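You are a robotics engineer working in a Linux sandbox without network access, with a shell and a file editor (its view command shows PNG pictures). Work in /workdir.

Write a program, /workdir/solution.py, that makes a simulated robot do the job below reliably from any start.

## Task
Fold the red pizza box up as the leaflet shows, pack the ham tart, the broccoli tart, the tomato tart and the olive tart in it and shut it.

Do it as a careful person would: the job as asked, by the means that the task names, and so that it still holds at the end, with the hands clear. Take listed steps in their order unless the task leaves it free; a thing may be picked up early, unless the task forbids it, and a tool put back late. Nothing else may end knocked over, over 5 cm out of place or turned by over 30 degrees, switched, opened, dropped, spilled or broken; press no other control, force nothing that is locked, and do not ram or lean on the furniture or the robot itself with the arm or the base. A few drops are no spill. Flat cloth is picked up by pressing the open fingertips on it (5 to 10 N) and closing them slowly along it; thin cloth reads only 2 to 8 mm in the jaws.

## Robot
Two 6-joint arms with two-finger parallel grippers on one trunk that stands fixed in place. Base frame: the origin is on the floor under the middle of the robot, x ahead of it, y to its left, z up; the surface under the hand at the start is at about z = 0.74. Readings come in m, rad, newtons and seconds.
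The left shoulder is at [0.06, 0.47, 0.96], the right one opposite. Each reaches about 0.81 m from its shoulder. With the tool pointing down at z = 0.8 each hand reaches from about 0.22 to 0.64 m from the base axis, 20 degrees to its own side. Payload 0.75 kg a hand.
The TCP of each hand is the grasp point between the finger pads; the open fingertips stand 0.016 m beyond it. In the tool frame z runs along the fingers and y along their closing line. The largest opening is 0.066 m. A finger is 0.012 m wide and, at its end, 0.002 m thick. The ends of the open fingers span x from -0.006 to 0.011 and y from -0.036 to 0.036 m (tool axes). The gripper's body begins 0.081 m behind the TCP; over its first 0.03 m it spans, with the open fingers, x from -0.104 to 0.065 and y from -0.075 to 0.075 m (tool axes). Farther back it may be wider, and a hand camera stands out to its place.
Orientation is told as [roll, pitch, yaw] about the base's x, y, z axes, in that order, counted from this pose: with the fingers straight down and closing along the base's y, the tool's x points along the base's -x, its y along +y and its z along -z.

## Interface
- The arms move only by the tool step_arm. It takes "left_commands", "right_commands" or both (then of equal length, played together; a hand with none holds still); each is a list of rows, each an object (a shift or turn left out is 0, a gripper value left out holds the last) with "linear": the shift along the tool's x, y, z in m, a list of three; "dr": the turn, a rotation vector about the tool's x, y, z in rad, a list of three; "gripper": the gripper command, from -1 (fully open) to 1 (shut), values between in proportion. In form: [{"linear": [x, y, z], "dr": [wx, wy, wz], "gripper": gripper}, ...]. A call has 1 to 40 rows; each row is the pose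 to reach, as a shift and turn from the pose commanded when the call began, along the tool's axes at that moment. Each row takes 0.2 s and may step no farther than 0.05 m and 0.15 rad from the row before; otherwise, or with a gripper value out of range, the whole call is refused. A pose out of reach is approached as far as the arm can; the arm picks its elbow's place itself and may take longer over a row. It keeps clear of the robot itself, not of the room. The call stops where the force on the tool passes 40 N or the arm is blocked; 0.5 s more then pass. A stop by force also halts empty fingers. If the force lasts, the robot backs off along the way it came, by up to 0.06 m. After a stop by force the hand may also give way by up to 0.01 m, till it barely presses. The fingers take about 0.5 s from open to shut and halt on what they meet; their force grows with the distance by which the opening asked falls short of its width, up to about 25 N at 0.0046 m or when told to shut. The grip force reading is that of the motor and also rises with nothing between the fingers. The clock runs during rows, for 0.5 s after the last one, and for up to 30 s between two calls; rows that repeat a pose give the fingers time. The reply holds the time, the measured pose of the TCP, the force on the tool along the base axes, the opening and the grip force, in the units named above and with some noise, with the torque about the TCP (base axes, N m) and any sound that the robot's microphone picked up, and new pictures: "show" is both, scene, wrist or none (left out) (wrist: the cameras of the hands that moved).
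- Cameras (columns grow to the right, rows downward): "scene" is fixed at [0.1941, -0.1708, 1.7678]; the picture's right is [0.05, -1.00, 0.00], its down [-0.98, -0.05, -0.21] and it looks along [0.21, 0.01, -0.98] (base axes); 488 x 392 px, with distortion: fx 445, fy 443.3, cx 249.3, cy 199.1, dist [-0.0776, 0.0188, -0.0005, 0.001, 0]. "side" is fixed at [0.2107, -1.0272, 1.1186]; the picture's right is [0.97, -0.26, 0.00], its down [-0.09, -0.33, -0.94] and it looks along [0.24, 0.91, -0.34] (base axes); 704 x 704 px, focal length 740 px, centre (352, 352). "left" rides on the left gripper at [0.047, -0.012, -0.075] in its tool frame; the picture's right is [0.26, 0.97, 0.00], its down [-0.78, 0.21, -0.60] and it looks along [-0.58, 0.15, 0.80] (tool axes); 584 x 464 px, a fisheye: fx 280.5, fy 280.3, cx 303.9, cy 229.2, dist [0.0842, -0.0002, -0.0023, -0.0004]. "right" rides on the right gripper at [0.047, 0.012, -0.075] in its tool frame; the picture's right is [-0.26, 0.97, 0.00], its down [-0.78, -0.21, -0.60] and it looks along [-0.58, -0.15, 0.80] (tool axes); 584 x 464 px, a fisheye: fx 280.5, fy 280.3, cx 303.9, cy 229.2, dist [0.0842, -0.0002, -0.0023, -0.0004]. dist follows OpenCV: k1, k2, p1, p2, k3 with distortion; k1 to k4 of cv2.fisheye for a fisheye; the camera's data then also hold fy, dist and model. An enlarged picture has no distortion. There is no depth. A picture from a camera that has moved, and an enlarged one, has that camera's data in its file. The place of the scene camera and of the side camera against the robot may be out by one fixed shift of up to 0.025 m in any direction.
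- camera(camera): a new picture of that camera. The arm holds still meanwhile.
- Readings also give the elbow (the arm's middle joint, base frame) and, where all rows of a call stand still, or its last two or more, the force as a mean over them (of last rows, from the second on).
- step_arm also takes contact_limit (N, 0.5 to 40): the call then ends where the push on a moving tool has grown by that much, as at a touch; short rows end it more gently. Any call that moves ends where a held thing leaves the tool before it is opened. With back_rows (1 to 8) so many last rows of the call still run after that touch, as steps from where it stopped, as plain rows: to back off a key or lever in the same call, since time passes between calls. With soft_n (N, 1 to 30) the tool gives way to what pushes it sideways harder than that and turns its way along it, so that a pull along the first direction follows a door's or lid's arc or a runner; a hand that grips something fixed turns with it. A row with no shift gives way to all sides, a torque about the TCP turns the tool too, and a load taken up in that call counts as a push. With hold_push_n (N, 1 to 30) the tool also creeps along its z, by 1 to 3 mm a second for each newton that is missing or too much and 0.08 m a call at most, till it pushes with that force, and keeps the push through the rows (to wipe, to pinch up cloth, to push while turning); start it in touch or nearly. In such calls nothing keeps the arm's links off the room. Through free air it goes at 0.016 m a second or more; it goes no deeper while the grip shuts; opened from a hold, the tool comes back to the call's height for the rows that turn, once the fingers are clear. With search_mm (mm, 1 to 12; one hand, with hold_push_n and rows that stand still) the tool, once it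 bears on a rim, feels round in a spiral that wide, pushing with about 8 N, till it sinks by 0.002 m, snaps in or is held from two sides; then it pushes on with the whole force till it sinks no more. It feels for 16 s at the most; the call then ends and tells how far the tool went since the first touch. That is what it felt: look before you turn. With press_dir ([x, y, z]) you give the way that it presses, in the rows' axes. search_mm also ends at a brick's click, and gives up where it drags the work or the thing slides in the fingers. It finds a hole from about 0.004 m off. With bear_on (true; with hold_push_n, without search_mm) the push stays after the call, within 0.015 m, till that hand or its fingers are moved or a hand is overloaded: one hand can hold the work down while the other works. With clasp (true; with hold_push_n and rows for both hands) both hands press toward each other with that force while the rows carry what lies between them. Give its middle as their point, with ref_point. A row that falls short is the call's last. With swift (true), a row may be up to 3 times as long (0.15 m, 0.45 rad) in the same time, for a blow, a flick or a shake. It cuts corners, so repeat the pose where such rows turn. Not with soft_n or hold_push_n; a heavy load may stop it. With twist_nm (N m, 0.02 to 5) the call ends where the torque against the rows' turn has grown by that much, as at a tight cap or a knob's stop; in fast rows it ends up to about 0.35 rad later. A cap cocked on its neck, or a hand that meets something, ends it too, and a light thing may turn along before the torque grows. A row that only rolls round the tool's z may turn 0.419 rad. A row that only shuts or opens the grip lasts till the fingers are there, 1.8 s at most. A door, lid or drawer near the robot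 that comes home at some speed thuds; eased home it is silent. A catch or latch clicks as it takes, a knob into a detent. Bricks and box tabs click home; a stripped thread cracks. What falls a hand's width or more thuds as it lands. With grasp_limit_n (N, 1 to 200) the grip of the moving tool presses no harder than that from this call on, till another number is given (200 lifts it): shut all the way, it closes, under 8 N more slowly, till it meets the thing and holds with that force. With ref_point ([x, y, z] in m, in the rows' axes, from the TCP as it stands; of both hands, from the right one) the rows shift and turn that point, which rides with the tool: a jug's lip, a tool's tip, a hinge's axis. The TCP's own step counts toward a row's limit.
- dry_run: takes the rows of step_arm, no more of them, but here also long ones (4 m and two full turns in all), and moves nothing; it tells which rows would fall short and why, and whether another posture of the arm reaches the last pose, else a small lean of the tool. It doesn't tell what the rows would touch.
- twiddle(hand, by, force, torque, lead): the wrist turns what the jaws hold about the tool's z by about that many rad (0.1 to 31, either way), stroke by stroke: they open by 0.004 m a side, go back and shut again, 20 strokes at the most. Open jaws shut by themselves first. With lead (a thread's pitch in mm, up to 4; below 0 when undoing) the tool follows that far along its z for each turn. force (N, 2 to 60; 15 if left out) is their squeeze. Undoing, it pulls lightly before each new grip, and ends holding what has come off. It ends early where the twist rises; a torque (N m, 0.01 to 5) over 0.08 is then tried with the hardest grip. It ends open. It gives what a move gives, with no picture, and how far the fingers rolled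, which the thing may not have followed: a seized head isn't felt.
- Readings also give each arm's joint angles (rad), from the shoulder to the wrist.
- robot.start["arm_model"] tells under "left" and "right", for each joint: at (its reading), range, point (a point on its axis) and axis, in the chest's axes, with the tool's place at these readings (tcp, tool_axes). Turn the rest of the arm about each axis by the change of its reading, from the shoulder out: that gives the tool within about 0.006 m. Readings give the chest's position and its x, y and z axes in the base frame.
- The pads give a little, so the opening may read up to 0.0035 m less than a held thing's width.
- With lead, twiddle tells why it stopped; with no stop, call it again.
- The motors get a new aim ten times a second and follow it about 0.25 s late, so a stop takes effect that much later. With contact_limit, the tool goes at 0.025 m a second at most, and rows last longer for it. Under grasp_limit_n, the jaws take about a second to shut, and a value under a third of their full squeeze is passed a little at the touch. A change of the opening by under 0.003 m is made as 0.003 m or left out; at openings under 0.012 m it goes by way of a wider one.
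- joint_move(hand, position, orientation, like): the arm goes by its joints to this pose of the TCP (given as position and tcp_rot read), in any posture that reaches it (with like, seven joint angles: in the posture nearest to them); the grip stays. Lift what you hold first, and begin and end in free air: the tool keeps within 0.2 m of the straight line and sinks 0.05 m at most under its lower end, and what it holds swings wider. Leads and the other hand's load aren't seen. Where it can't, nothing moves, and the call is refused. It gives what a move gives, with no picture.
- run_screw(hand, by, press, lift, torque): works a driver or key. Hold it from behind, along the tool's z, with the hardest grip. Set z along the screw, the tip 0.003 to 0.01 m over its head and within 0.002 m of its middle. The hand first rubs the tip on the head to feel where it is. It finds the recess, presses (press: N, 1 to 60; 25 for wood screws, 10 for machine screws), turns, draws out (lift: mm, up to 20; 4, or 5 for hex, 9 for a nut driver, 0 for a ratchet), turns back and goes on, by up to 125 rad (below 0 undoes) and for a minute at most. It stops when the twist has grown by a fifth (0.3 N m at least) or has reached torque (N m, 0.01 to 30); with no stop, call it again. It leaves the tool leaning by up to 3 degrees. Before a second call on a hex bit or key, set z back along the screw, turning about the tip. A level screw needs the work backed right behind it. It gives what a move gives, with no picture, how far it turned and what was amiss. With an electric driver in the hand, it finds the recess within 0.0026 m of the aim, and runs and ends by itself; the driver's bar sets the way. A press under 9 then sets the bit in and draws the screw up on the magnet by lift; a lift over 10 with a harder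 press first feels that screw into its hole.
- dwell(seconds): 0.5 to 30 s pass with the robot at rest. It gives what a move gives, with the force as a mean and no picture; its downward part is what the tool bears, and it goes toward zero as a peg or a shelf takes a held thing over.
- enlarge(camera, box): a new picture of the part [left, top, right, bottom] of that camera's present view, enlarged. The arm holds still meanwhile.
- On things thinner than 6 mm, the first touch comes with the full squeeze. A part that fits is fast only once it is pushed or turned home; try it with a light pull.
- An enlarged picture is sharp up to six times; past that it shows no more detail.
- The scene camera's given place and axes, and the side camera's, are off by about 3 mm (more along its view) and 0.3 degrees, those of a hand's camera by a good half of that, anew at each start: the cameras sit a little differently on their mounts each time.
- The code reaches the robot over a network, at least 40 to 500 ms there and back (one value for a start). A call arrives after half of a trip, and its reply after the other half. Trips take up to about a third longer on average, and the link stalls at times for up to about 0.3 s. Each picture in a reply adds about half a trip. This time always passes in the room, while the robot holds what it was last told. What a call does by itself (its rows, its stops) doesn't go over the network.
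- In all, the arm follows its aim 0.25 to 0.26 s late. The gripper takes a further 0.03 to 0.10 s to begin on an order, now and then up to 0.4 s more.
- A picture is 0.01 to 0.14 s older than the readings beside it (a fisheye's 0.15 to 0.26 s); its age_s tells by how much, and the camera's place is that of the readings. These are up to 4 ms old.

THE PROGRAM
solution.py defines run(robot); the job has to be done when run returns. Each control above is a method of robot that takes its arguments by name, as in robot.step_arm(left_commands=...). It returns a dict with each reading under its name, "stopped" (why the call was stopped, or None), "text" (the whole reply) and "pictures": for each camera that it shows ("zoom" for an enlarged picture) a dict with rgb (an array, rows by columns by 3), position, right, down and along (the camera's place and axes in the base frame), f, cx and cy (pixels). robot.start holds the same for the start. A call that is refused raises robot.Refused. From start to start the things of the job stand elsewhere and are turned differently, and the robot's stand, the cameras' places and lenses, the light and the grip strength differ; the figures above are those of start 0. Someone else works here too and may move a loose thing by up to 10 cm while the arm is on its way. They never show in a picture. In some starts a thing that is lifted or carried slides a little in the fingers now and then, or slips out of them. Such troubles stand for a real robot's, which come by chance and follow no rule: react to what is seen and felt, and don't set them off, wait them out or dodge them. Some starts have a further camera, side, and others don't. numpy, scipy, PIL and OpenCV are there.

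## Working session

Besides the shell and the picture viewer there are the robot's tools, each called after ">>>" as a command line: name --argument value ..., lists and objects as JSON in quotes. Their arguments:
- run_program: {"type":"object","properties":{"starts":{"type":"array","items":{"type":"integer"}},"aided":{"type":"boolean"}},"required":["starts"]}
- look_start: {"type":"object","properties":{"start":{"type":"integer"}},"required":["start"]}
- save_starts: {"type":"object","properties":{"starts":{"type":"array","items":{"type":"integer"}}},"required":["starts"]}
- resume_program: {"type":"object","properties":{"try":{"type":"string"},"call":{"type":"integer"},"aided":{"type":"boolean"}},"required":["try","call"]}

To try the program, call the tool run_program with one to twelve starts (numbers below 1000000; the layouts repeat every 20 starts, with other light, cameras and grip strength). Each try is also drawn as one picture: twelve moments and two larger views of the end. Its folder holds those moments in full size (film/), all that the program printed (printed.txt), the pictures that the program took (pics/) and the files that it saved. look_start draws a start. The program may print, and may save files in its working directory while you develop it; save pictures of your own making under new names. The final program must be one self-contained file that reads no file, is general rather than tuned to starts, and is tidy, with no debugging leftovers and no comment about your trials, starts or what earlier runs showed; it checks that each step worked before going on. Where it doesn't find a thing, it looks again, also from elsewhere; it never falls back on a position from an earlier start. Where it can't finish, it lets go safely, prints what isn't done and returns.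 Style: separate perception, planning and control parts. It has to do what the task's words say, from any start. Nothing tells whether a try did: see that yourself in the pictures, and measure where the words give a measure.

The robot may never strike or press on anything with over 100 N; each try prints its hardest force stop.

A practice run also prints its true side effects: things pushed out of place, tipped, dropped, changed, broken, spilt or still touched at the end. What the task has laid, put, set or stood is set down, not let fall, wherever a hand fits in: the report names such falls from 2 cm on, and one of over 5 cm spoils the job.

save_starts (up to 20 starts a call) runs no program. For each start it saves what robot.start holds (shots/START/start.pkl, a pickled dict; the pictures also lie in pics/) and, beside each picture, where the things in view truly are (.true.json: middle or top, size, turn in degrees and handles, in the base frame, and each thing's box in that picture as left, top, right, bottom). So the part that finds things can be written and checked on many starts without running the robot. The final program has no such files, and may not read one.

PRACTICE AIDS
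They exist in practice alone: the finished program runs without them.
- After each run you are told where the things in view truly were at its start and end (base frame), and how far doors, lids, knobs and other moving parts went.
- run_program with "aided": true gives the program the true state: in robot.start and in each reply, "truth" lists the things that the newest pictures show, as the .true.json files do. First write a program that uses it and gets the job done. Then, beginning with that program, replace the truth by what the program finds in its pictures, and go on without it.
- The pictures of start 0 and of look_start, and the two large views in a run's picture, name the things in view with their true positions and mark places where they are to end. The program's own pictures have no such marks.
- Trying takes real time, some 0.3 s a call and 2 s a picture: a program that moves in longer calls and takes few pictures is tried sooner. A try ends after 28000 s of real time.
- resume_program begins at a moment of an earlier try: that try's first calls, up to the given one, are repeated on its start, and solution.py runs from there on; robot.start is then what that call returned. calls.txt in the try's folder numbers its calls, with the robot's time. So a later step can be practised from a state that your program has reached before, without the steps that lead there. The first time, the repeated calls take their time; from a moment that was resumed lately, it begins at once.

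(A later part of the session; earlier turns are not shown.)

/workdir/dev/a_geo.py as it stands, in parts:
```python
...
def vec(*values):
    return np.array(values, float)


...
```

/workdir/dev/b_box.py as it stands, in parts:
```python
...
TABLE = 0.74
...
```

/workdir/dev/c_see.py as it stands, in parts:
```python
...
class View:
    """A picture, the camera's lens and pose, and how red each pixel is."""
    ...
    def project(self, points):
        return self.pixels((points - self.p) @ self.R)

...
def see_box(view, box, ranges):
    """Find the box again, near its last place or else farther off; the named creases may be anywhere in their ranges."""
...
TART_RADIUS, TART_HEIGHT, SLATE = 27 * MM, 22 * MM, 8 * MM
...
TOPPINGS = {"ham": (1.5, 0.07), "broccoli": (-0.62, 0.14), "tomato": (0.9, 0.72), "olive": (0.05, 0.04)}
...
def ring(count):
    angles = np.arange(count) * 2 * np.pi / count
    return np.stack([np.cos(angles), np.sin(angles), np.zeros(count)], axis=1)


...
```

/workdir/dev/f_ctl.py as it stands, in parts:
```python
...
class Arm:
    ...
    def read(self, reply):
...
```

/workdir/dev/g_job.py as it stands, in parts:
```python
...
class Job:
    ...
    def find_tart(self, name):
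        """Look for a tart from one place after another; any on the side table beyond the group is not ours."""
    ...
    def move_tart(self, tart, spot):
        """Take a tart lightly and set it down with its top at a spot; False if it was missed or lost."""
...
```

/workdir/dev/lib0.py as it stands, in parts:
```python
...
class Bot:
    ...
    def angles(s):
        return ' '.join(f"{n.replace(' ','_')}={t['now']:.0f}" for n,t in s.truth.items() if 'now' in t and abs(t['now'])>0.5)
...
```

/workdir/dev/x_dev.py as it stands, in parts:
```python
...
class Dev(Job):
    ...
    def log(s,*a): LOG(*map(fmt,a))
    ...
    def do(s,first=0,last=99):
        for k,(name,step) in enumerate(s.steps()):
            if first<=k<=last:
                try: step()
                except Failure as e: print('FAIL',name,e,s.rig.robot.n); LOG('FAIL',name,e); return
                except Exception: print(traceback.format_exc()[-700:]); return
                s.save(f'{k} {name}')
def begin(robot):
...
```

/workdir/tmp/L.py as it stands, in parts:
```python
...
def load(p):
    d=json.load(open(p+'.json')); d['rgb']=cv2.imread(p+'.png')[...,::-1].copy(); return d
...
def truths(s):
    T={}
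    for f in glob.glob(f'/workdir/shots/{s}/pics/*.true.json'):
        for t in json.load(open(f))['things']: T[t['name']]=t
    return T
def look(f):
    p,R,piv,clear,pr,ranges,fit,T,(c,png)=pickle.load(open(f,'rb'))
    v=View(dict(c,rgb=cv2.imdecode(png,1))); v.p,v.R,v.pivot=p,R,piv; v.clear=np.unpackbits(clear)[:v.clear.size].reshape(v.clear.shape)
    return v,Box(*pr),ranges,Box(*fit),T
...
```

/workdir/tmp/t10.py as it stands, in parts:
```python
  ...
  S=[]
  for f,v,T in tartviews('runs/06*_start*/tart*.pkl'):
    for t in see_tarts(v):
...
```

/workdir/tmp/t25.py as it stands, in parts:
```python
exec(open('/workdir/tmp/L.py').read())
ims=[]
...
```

```bash
cd /workdir; grep -H -E "BLOCKED|FAIL|stopped|thud|fell|left the|slip" runs/068_*/log.txt | sed 's/runs.068_start//; s/.log.txt//; s/ \+/ /g; s/the force on the tool passed its limit at //; s/(the readings.*//' | cut -c1-110; grep -h '^rim' runs/068_*/log.txt | tr '\n' ' '; echo; grep -c '## st' runs/068_*/log.txt | sed 's/runs.068_start//; s/.log.txt//' | tr '\n' ' '; echo; grep -c '^take' runs/068_*/log.txt | sed 's/runs.068_start//; s/.log.txt//'| tr '\n' ' '; echo; grep -H 'put False' runs/068_*/log.txt; grep -h '^take' runs/068_*/log.txt | awk '{print $(NF-1), $NF}' | sort -k2 -n | tail -5
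```

```text
21: !! 65 ['stopped in row 4 (right hand): 47 N 
21: !! 66 ['stopped in row 7 (right hand): 41 N 
21: !! 67 ['stopped in row 5 (right hand): 40 N 
26: !! 457 ['stopped in row 9 (right hand): the held thing left the tool; the commanded pose is now the measur
27: !! 415 ['stopped in row 4 (right hand): 40 N 
27: !! 447 ['stopped in row 9 (right hand): the held thing left the tool; the commanded pose is now the measur
27: !! 448 ['stopped in row 8 (right hand): the held thing left the tool; the commanded pose is now the measur
27: !! 574 ['stopped in row 1 (right hand): the held thing left the tool; the commanded pose is now the measur
30: !! 187 ['stopped in row 24 (right hand): 40 N 
30: !! 262 ['stopped in row 2 (right hand): 47 N 
30: !! 474 ['stopped in row 5 (right hand): the held thing left the tool; the commanded pose is now the measur
30: !! 492 ['stopped in row 4 (left hand): 40 N 
30: !! 532 ['stopped in row 5 (right hand): the held thing left the tool; the commanded pose is now the measur
30: !! 550 ['stopped in row 5 (right hand): the held thing left the tool; the commanded pose is now the measur
31: !! 252 ['stopped in row 1 (right hand): 46 N 
31: !! 412 ['stopped in row 3 (right hand): the held thing left the tool; the commanded pose is now the measur
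31: !! 430 ['stopped in row 3 (right hand): the held thing left the tool; the commanded pose is now the measur
33: !! 68 ['stopped in row 6 (right hand): 41 N 
33: !! 69 ['stopped in row 7 (right hand): 40 N 
33: !! 70 ['stopped in row 6 (right hand): 40 N 
33: !! 521 ['stopped in row 2 (right hand): 43 N 
34: !! 113 ['stopped in row 27 (right hand): 40 N 
34: !! 482 ['stopped in row 5 (right hand): the held thing left the tool; the commanded pose is now the measur
35: !! 236 ['stopped in row 2 (right hand): 52 N 
35: !! 412 ['stopped in row 5 (right hand): the held thing left the tool; the commanded pose is now the measur
38: !! 237 ['stopped in row 2 (right hand): 49 N 
38: !! 238 ['stopped in row 4 (right hand): 41 N 
38: !! 459 ['stopped in row 9 (right hand): the held thing left the tool; the commanded pose is now the measur
rim 72.3 rim 68.9 rim 64.7 rim 74.8 rim 59.8 rim 68.4 rim 70.3 rim 85.9 rim 66.7 rim 100.0 rim 90.7 rim 72.6 
21:1 23:1 26:1 27:1 30:2 31:1 32:1 33:1 34:1 35:1 36:1 38:1 
21:6 23:8 26:8 27:8 30:7 31:8 32:7 33:7 34:8 35:7 36:7 38:8 
45.6 4.6
42.4 4.8
42.9 4.9
44.1 4.9
43.0 9.4
```

View /workdir/runs/068_start31/film.png

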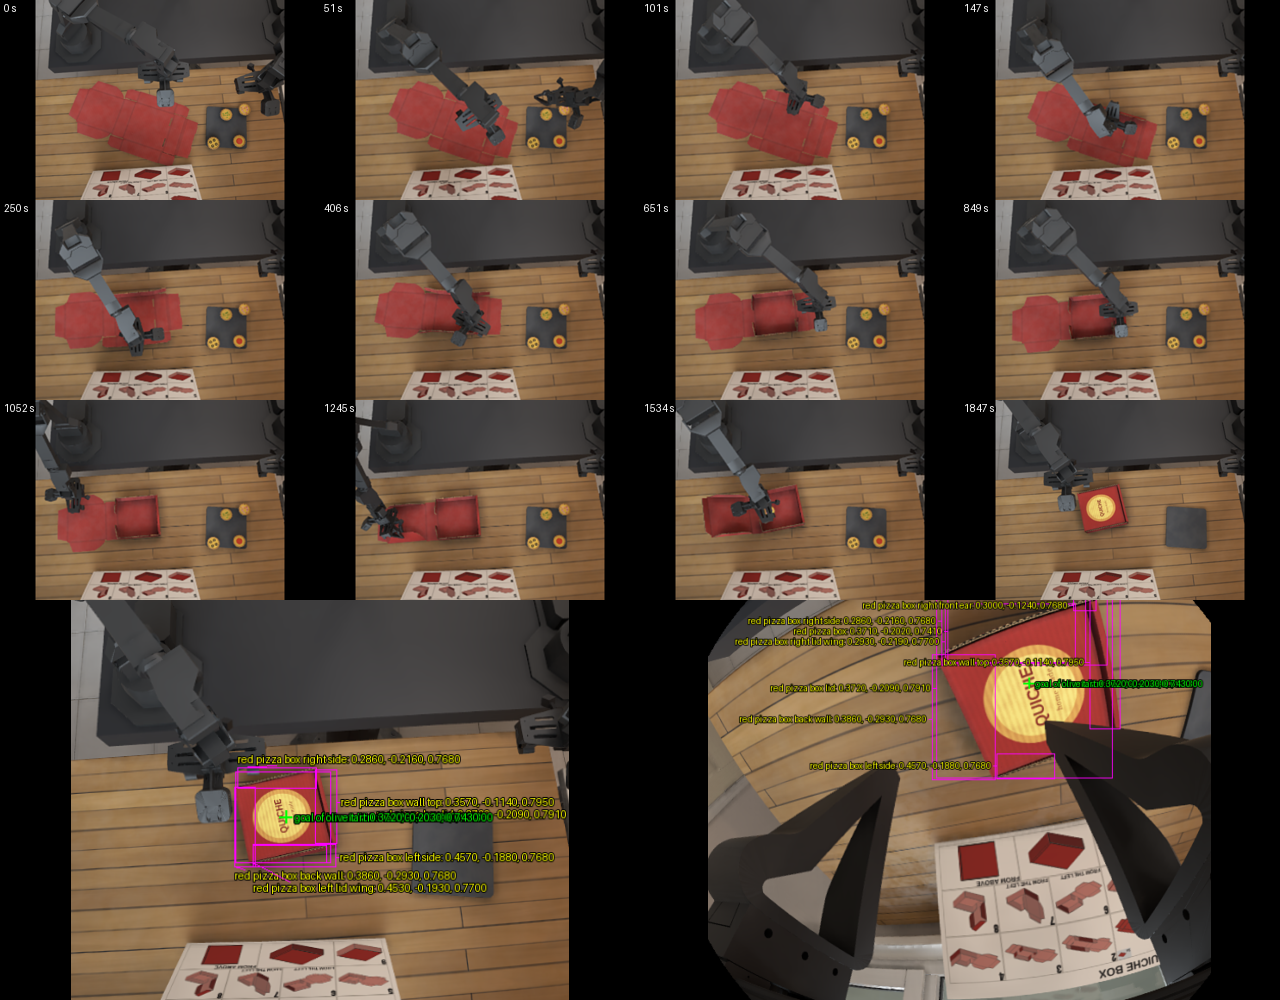

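```bash
cd /workdir && ./lg 068 21 | grep -B4 -A4 -m1 '!! 65' ; grep -H -A1 '^take.* 9.4$' runs/068_*/log.txt | cut -c1-140; for s in 31 26; do grep -E '^put|^lifted' -A0 runs/068_start$s/log.txt | grep -v '^--' | sed 's/ \+/ /g'; ./lg 068 $s '## 10' 'fork' | tail -2; done; grep -h '^take' runs/068_*/log.txt | awk '{print $(NF-1)}' | sort -n | sed -n '1p;45p;$p'
```

```text
 stance -30.0 -1 -8.0 0.6
lift w 63.0 58.1 52.2 T61 [369. -335.]
s59 n263 0.80 [362. -328.] z-0.1 h21.4 [-8. 6.] rs:31!28 rfe:1 rbe:1
 stance -30.0 -1 -8.0 0.6
 !! 65 ['stopped in row 4 (right hand): 47 N 
 !! 66 ['stopped in row 7 (right hand): 41 N 
over 19.8 121.0 w 14.7 45.8 0.0 a 5.1 -0.2 F 8.9 T30 [382. -331.]
 !! 67 ['stopped in row 5 (right hand): 40 N 
s71 n262 0.83 [382. -321.] z-0.2 h21.1 [-8. 7.] rs:29 rfe:1 rbe:-2
runs/068_start26/log.txt:take ham left -60.0 0.0 [-0.5 -0.7  1. ] 43.0 9.4
runs/068_start26/log.txt-put True -90.0 [ 0.5 -0.6  5. ] 43.3 [ 384. -212.]
lifted 0.0 2.0 [-0.3 -0.9 -1.3] [4.3 2. 1.4] T?+9+32
put True -90.0 [-2.9 1.8 -0.6] 45.8 [ 371. -215.]
put True -75.0 [ 0.3 -0.6 2.3] 46.7 [ 371. -215.]
put True -90.0 [-0.8 -1.6 -0.5] 45.5 [ 371. -215.]
put True 15.0 [ 0.5 -0.3 1.2] 46.1 [ 371. -215.]
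put True -90.0 [ 0.4 -0.2 1.9] 46.7 [ 371. -215.]
put True 0.0 [ 1.1 -0. 0.8] 47.3 [ 371. -215.]
put True -75.0 [ 0.1 -0.9 -0.7] 46.1 [ 371. -215.]
put True 15.0 [2.2 0.7 3. ] 44.1 [ 371. -213.]
s790 n350 0.81 [366. -204.] z0.0 h9.0 [-6. -1.] bw:29? lid:7!-1
fork T?+0+47 [372. -203.] R [1.3 -1.5 -1.4] L [0.8 1.8 -4.4]
lifted 1.9 1.9 [ 0.8 -2. 0.8] [ 1.5 -0.3 1.2] T?+11+33
put True -90.0 [ 0.5 -0.6 5. ] 43.3 [ 384. -212.]
put True 90.0 [ 0.7 -0.1 3.8] 44.1 [ 384. -212.]
put True -90.0 [-1.1 1.5 0. ] 43.3 [ 384. -212.]
put True 15.0 [0.1 1.9 2.9] 43.7 [ 384. -212.]
put True -90.0 [0.3 0.4 0.4] 42.8 [ 384. -212.]
put True -15.0 [0.9 2.5 2.6] 48.7 [ 384. -212.]
put True -90.0 [-1.2 -0.8 2.9] 42.2 [ 384. -212.]
put True 0.0 [-0.9 0.3 -0.1] 45.1 [ 384. -211.]
s847 n324 0.84 [391. -208.] z-0.3 h-0.2 [6. -7.] wt:90!79 bw:32? lid:6!-0
fork T?+1+46 [385. -201.] R [0.9 -1.2 -0.9] L [-0.6 -0.2 -2.2]
41.5
44.9
50.4
```

```bash
cd /workdir; python3 - <<'E'
import glob,re
O=[];Lf=[]
for f in sorted(glob.glob('/workdir/runs/06[38]_*/log.txt')):
    L=open(f).read().split('\n'); cur=None; last=None; stop=0; pend=None
    for l in L:
        if l.startswith('== '): n=l[3:]; cur=''.join(w[0] for w in n.split()) if ' ' in n else n; last=None
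        m=re.search(rf' {cur}:(-?\d+)(!(-?\d+))?',l) if 'saw#' in l else None
        if m:
            last=(int(m[1]),int(m[3] or m[1])); stop=0
            if pend: pend.append(last[0]); pend=None
        if '!!' in l and ' N' in l: stop=1
        if l.startswith('over') and last and last[0]<38: pend=[cur,*last,stop]; O.append(pend)
        if l.startswith('lift') and last and last[0]>20: pend=[cur,last[0]]; Lf.append(pend)
from collections import Counter
print('stops',[o for o in O if o[3] or o[-1]<o[1]+8]); print(sorted(Counter((o[1]) for o in O if o[0] in('ls','rs')).items())); print(sorted(Counter((o[1]) for o in O if o[0] not in('ls','rs')).items()))
print(' '.join(f'{a[0]}{a[1]}>{a[-1]}' for a in Lf))
E
cat > dev/e28.py <<'E'
def run(robot):
    global TART_GRIP
    j=begin(robot); j.do(0,0)
    for name,TART_GRIP in zip(TOPPINGS,(3.5,6,9,20)):
        t=j.find_tart(name); j.move_tart(t,vec(*t.top[:2],TABLE+TART_HEIGHT+SLATE))
E
./mk e28.py
```

```text
stops [['iw', 31, 31, 1, 51], ['rs', 31, 28, 1, 29], ['flap', 32, 32, 0, 27], ['rs', 31, 31, 1, 31]]
[(30, 3), (31, 3), (32, 1), (33, 1), (34, 3), (35, 4), (36, 2), (37, 5)]
[(30, 5), (31, 14), (32, 19), (33, 12), (34, 9), (35, 5), (36, 6), (37, 3)]
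rs24>35 iw23>31 fw26>32 ls27>38 iw25>31 fw22>30 flap28>43 flap50>44 rs28>40 ls29>40 iw29>39 fw26>37 rw21>30 rw30>42 flap21>24 flap24>42 flap56>46 ls26>35 rs25>34 iw23>31 fw24>29 fw29>32 rw24>33 flap55>48 ls27>39 rs29>40 iw22>31 fw24>28 fw28>30 fw30>39 lw23>36 flap22>34 flap53>44 rs27>37 ls28>39 iw24>30 fw23>36 rw21>31 flap27>40 flap52>42 rs29>35 ls27>37 iw27>33 fw23>38 flap22>27 flap27>36 rbe83>83 rs30>42 ls29>42 iw22>29 iw29>35 fw21>30 rw23>32 flap26>34 rbe82>82 rs29>32 ls25>35 iw23>31 fw22>36 rw22>32 flap23>30 flap30>47 rbe82>82 ls28>39 rs30>38 iw26>29 iw29>32 fw23>26 fw26>38 flap22>26 flap26>42 rbe80>80 ls30>38 rs28>34 iw22>27 iw27>33 fw23>30 fw30>40 rw21>30 rw30>29 rw29>36 lw21>35 rbe80>80 rs21>30 ls29>37 iw25>33 fw24>32 rw21>34 flap23>34 rbe81>81 rs28>37 ls27>37 iw26>31 fw25>30 rw21>31 flap23>28 flap28>32 flap27>31 rbe81>81 ls29>38 iw27>32 fw23>31 flap22>28 flap28>49 rbe82>82 rs25>34 ls30>40 iw22>29 iw29>37 fw24>27 fw27>37 lw21>34 flap22>33 rbe82>82 rs29>41 ls24>36 iw23>29 iw29>39 fw22>35 rw23>35 lw25>39 flap28>47 rbe79>79 rs28>39 ls27>36 iw25>32 fw25>27 fw27>36 flap21>32 rbe81>81 rs28>38 iw24>33 fw22>25 fw25>28 fw28>30 fw30>32 rw21>34 flap23>34 rbe81>81
```

>>> run_program --starts '[26]' --aided true

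```text
start 26: the program ran to its end; ended at 180 s after 102 calls; force stops 0; side effects: olive tart broken; picture: runs/069_start26/film.png
truly, at the start (base frame, m): red pizza box middle [0.377, -0.198, 0.741], turned 161.0 degrees; ham tart middle [0.485, 0.225, 0.757], turned 81.0 degrees; red pizza box inside top [0.377, -0.199, 0.743], turned 161.0 degrees; broccoli tart middle [0.414, 0.097, 0.759], turned 148.0 degrees; tomato tart middle [0.545, 0.157, 0.759], turned -108.0 degrees; olive tart middle [0.5, 0.079, 0.759], turned -72.0 degrees; serving slate middle [0.466, 0.131, 0.744], turned -102.0 degrees; red pizza box right side middle [0.27, -0.161, 0.741], turned to 0.0 degrees (shut 90.0, open 0.0); red pizza box right front ear middle [0.309, -0.05, 0.741], turned to -0.0 degrees (shut 90.0, open 0.0); red pizza box front wall middle [0.416, -0.086, 0.741], turned to -0.0 degrees (shut 90.0, open 0.0); red pizza box wall top middle [0.426, -0.058, 0.741], turned to -0.0 degrees (shut 90.0, open 0.0); red pizza box right back ear middle [0.232, -0.272, 0.741], turned to 0.0 degrees (shut 90.0, open 0.0); red pizza box inner wall middle [0.435, -0.03, 0.741], turned to -0.0 degrees (shut 90.0, open 0.0); red pizza box back wall middle [0.339, -0.309, 0.741], turned to -0.0 degrees (shut 90.0, open 0.0); red pizza box left side middle [0.484, -0.235, 0.741], turned to -0.0 degrees (shut 90.0, open 0.0); red pizza box left front ear middle [0.523, -0.123, 0.741], turned to -0.0 degrees (shut 90.0, open 0.0)
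truly, at the end (base frame, m): red pizza box middle [0.377, -0.198, 0.741], turned 161.0 degrees; ham tart middle [0.486, 0.226, 0.757], turned 81.0 degrees; red pizza box inside top [0.377, -0.199, 0.743], turned 161.0 degrees; broccoli tart middle [0.415, 0.096, 0.759], turned 148.0 degrees; tomato tart middle [0.546, 0.157, 0.759], turned -108.0 degrees; olive tart middle [0.502, 0.079, 0.759], turned -72.0 degrees; serving slate middle [0.466, 0.131, 0.744], turned -102.0 degrees; red pizza box inner wall middle [0.435, -0.03, 0.741], turned to -0.0 degrees (shut 90.0, open 0.0); red pizza box wall top middle [0.426, -0.058, 0.741], turned to -0.0 degrees (shut 90.0, open 0.0); red pizza box front wall middle [0.416, -0.086, 0.741], turned to -0.0 degrees (shut 90.0, open 0.0); red pizza box left front ear middle [0.523, -0.123, 0.741], turned to -0.0 degrees (shut 90.0, open 0.0); red pizza box right front ear middle [0.309, -0.05, 0.741], turned to -0.0 degrees (shut 90.0, open 0.0); red pizza box back wall middle [0.339, -0.309, 0.741], turned to -0.0 degrees (shut 90.0, open 0.0); red pizza box right back ear middle [0.232, -0.272, 0.741], turned to 0.0 degrees (shut 90.0, open 0.0); red pizza box right side middle [0.27, -0.161, 0.741], turned to 0.0 degrees (shut 90.0, open 0.0); red pizza box left back ear middle [0.446, -0.346, 0.741], turned to 0.0 degrees (shut 90.0, open 0.0)
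truly, parts that move: red pizza box right side turns from 90 (shut) to 0 (open) degrees: 0 at the start, 0 to 0 on the way, 0 at the end; red pizza box right front ear turns from 90 (shut) to 0 (open) degrees: -0 at the start, -0 to -0 on the way, -0 at the end; red pizza box front wall turns from 90 (shut) to 0 (open) degrees: -0 at the start, -0 to -0 on the way, -0 at the end; red pizza box wall top turns from 90 (shut) to 0 (open) degrees: -0 at the start, -0 to -0 on the way, -0 at the end; red pizza box right back ear turns from 90 (shut) to 0 (open) degrees: 0 at the start, 0 to 0 on the way, 0 at the end; red pizza box inner wall turns from 90 (shut) to 0 (open) degrees: -0 at the start, -0 to -0 on the way, -0 at the end; red pizza box back wall turns from 90 (shut) to 0 (open) degrees: -0 at the start, -0 to -0 on the way, -0 at the end; red pizza box left side turns from 90 (shut) to 0 (open) degrees: -0 at the start, -0 to -0 on the way, -0 at the end
```

```bash
cd /workdir && grep -E '^take|!!' runs/069_start26/log.txt | cut -c1-140
```

```text
   !! 21 ['right hand out of reach, approached as far as the arm can: row 5 (row 5: joint 5 at its end (1 is at the shoulder); short by 0.0
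take ham left -90.0 0.0 [-0.9 -0.  -1. ] 43.3 3.6
take broccoli left -90.0 0.0 [-1.2 -1.2 -0.3] 42.6 3.4
take tomato left -60.0 0.0 [-0.9 -2.4 -0.4] 42.4 6.3
take olive left -105.0 -8.0 [ 0.7 -1.6  4.1] 34.4 17.2
```

```bash
cd /workdir
cat > tmp/t26.py <<'E'
exec(open('/workdir/tmp/L.py').read())
import re
ims=[]
for d in sorted(glob.glob('/workdir/runs/068_start*')):
    log=open(d+'/log.txt').read(); n6=int(re.search(r'## 6 .* call (\d+)',log)[1])
    _,pr,rg,fit,T=look(f'{d}/look{n6:04d}.pkl'); box=replace(fit,angles={**pr.angles,**{k:fit.angles[k] for k in rg}})
    out=''; first={}; prev={}
    for f in sorted(glob.glob(d+'/tart*.pkl')):
        p,R,piv,clear,T,(c,png)=pickle.load(open(f,'rb'))
        for k,t in T.items():
            c_=np.array(t['centre']); 
            if k in prev and np.linalg.norm(c_-prev[k])>.008: first[k]=first.get(k,0)+1
            prev[k]=c_
        if np.abs((piv-box.p)[:2]).max()>.07 or piv[2]>.87: continue
        v=View(dict(c,rgb=cv2.imdecode(png,1))); v.p,v.R,v.pivot=p,R,piv; v.clear=np.unpackbits(clear)[:v.clear.size].reshape(v.clear.shape)
        hull=cv2.convexHull(v.project(piv+ring(20)*.03).astype(np.int32)); cv2.fillConvexPoly(v.clear,hull,0)
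        s=see_box(v,box,{}); s2=see_box(v,replace(box,p=box.p+vec(.04,-.05,0)),{})
        out+=f" {s.share*100:.0f}:{np.linalg.norm((s.box.p-box.p)[:2])*1000:.0f}/{s2.share*100:.0f}:{np.linalg.norm((s2.box.p-box.p)[:2])*1000:.0f}"
    print(d[-2:],out,'moves',sum(first.values()),'takes',log.count('\ntake'))
E
timeout 550 python3 tmp/t26.py
```

```text
21  26:4/0:49 64:2/12:17 61:3/3:33 76:3/4:65 moves 6 takes 6
23  47:4/14:57 56:2/6:34 76:3/5:37 96:12/0:48 moves 9 takes 8
26  85:2/4:30 74:2/14:25 79:4/3:46 94:13/2:43 moves 11 takes 8
27  83:0/0:62 90:1/4:33 88:1/3:166 81:2/0:47 moves 8 takes 8
30  72:1/1:34 81:3/1:27 74:2/1:28 86:12/0:42 moves 11 takes 7
31  37:32/5:67 60:5/2:30 75:3/47:26 77:15/4:46 moves 11 takes 8
32  77:4/0:57 67:3/8:30 78:4/3:29 96:13/0:43 moves 8 takes 7
33  53:2/0:59 88:3/5:22 75:2/4:30 93:12/2:111 moves 10 takes 7
34  65:2/8:35 82:3/9:29 72:2/6:31 82:12/6:40 moves 8 takes 8
35  68:1/0:63 64:0/10:31 76:1/22:19 89:2/0:34 moves 7 takes 7
36  65:3/13:61 75:4/4:32 75:3/6:26 83:13/0:40 moves 8 takes 7
38  70:2/8:33 75:3/2:33 76:2/8:21 85:12/0:44 moves 8 takes 8
```

```bash
cd /workdir && cat > tmp/t27.py <<'E'
exec(open('/workdir/tmp/L.py').read())
import re
for d in sorted(glob.glob('/workdir/runs/06[38]_start*')):
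    s=int(d.split('start')[1]); S=truths(s%20); first={}
    for f in sorted(glob.glob(d+'/tart*.pkl')):
        for k,t in pickle.load(open(f,'rb'))[4].items(): first.setdefault(k,np.array(t['centre']))
    log=open(d+'/log.txt').read(); m=re.search(r'saw#\S+ \S+ \S+ \[(.*?)\].*?\[(.*?)\]',log)
    b=np.array(m[1].split(),float)-np.array(m[2].split(),float)
    print(s,'box',round(np.linalg.norm(b-1000*np.array(S['red pizza box']['centre'][:2]))),[round(1000*np.linalg.norm(v-S[k+' tart']['centre'])) for k,v in first.items() if k+' tart' in S],end='; ')
E
timeout 550 python3 tmp/t27.py
```

```text
1 box 0 []; 29 box 0 [0, 0, 0, 0]; 3 box 0 [0, 0, 0, 0]; 4 box 0 [0, 0, 0, 0]; 5 box 0 [0, 0, 0, 0]; 8 box 0 [0, 0, 0, 0]; 21 box 0 [0, 0, 0, 0]; 23 box 0 [0, 0, 0, 0]; 26 box 0 [0, 0, 0, 0]; 27 box 0 [0, 0, 0, 0]; 30 box 0 [0, 0, 0, 0]; 31 box 0 [0, 0, 0, 0]; 32 box 0 [0, 0, 1, 0]; 33 box 0 [0, 0, 0, 0]; 34 box 1 [1, 0, 0, 1]; 35 box 1 [0, 0, 0, 1]; 36 box 0 [0, 0, 0, 0]; 38 box 0 [0, 0, 0, 0]; 
```

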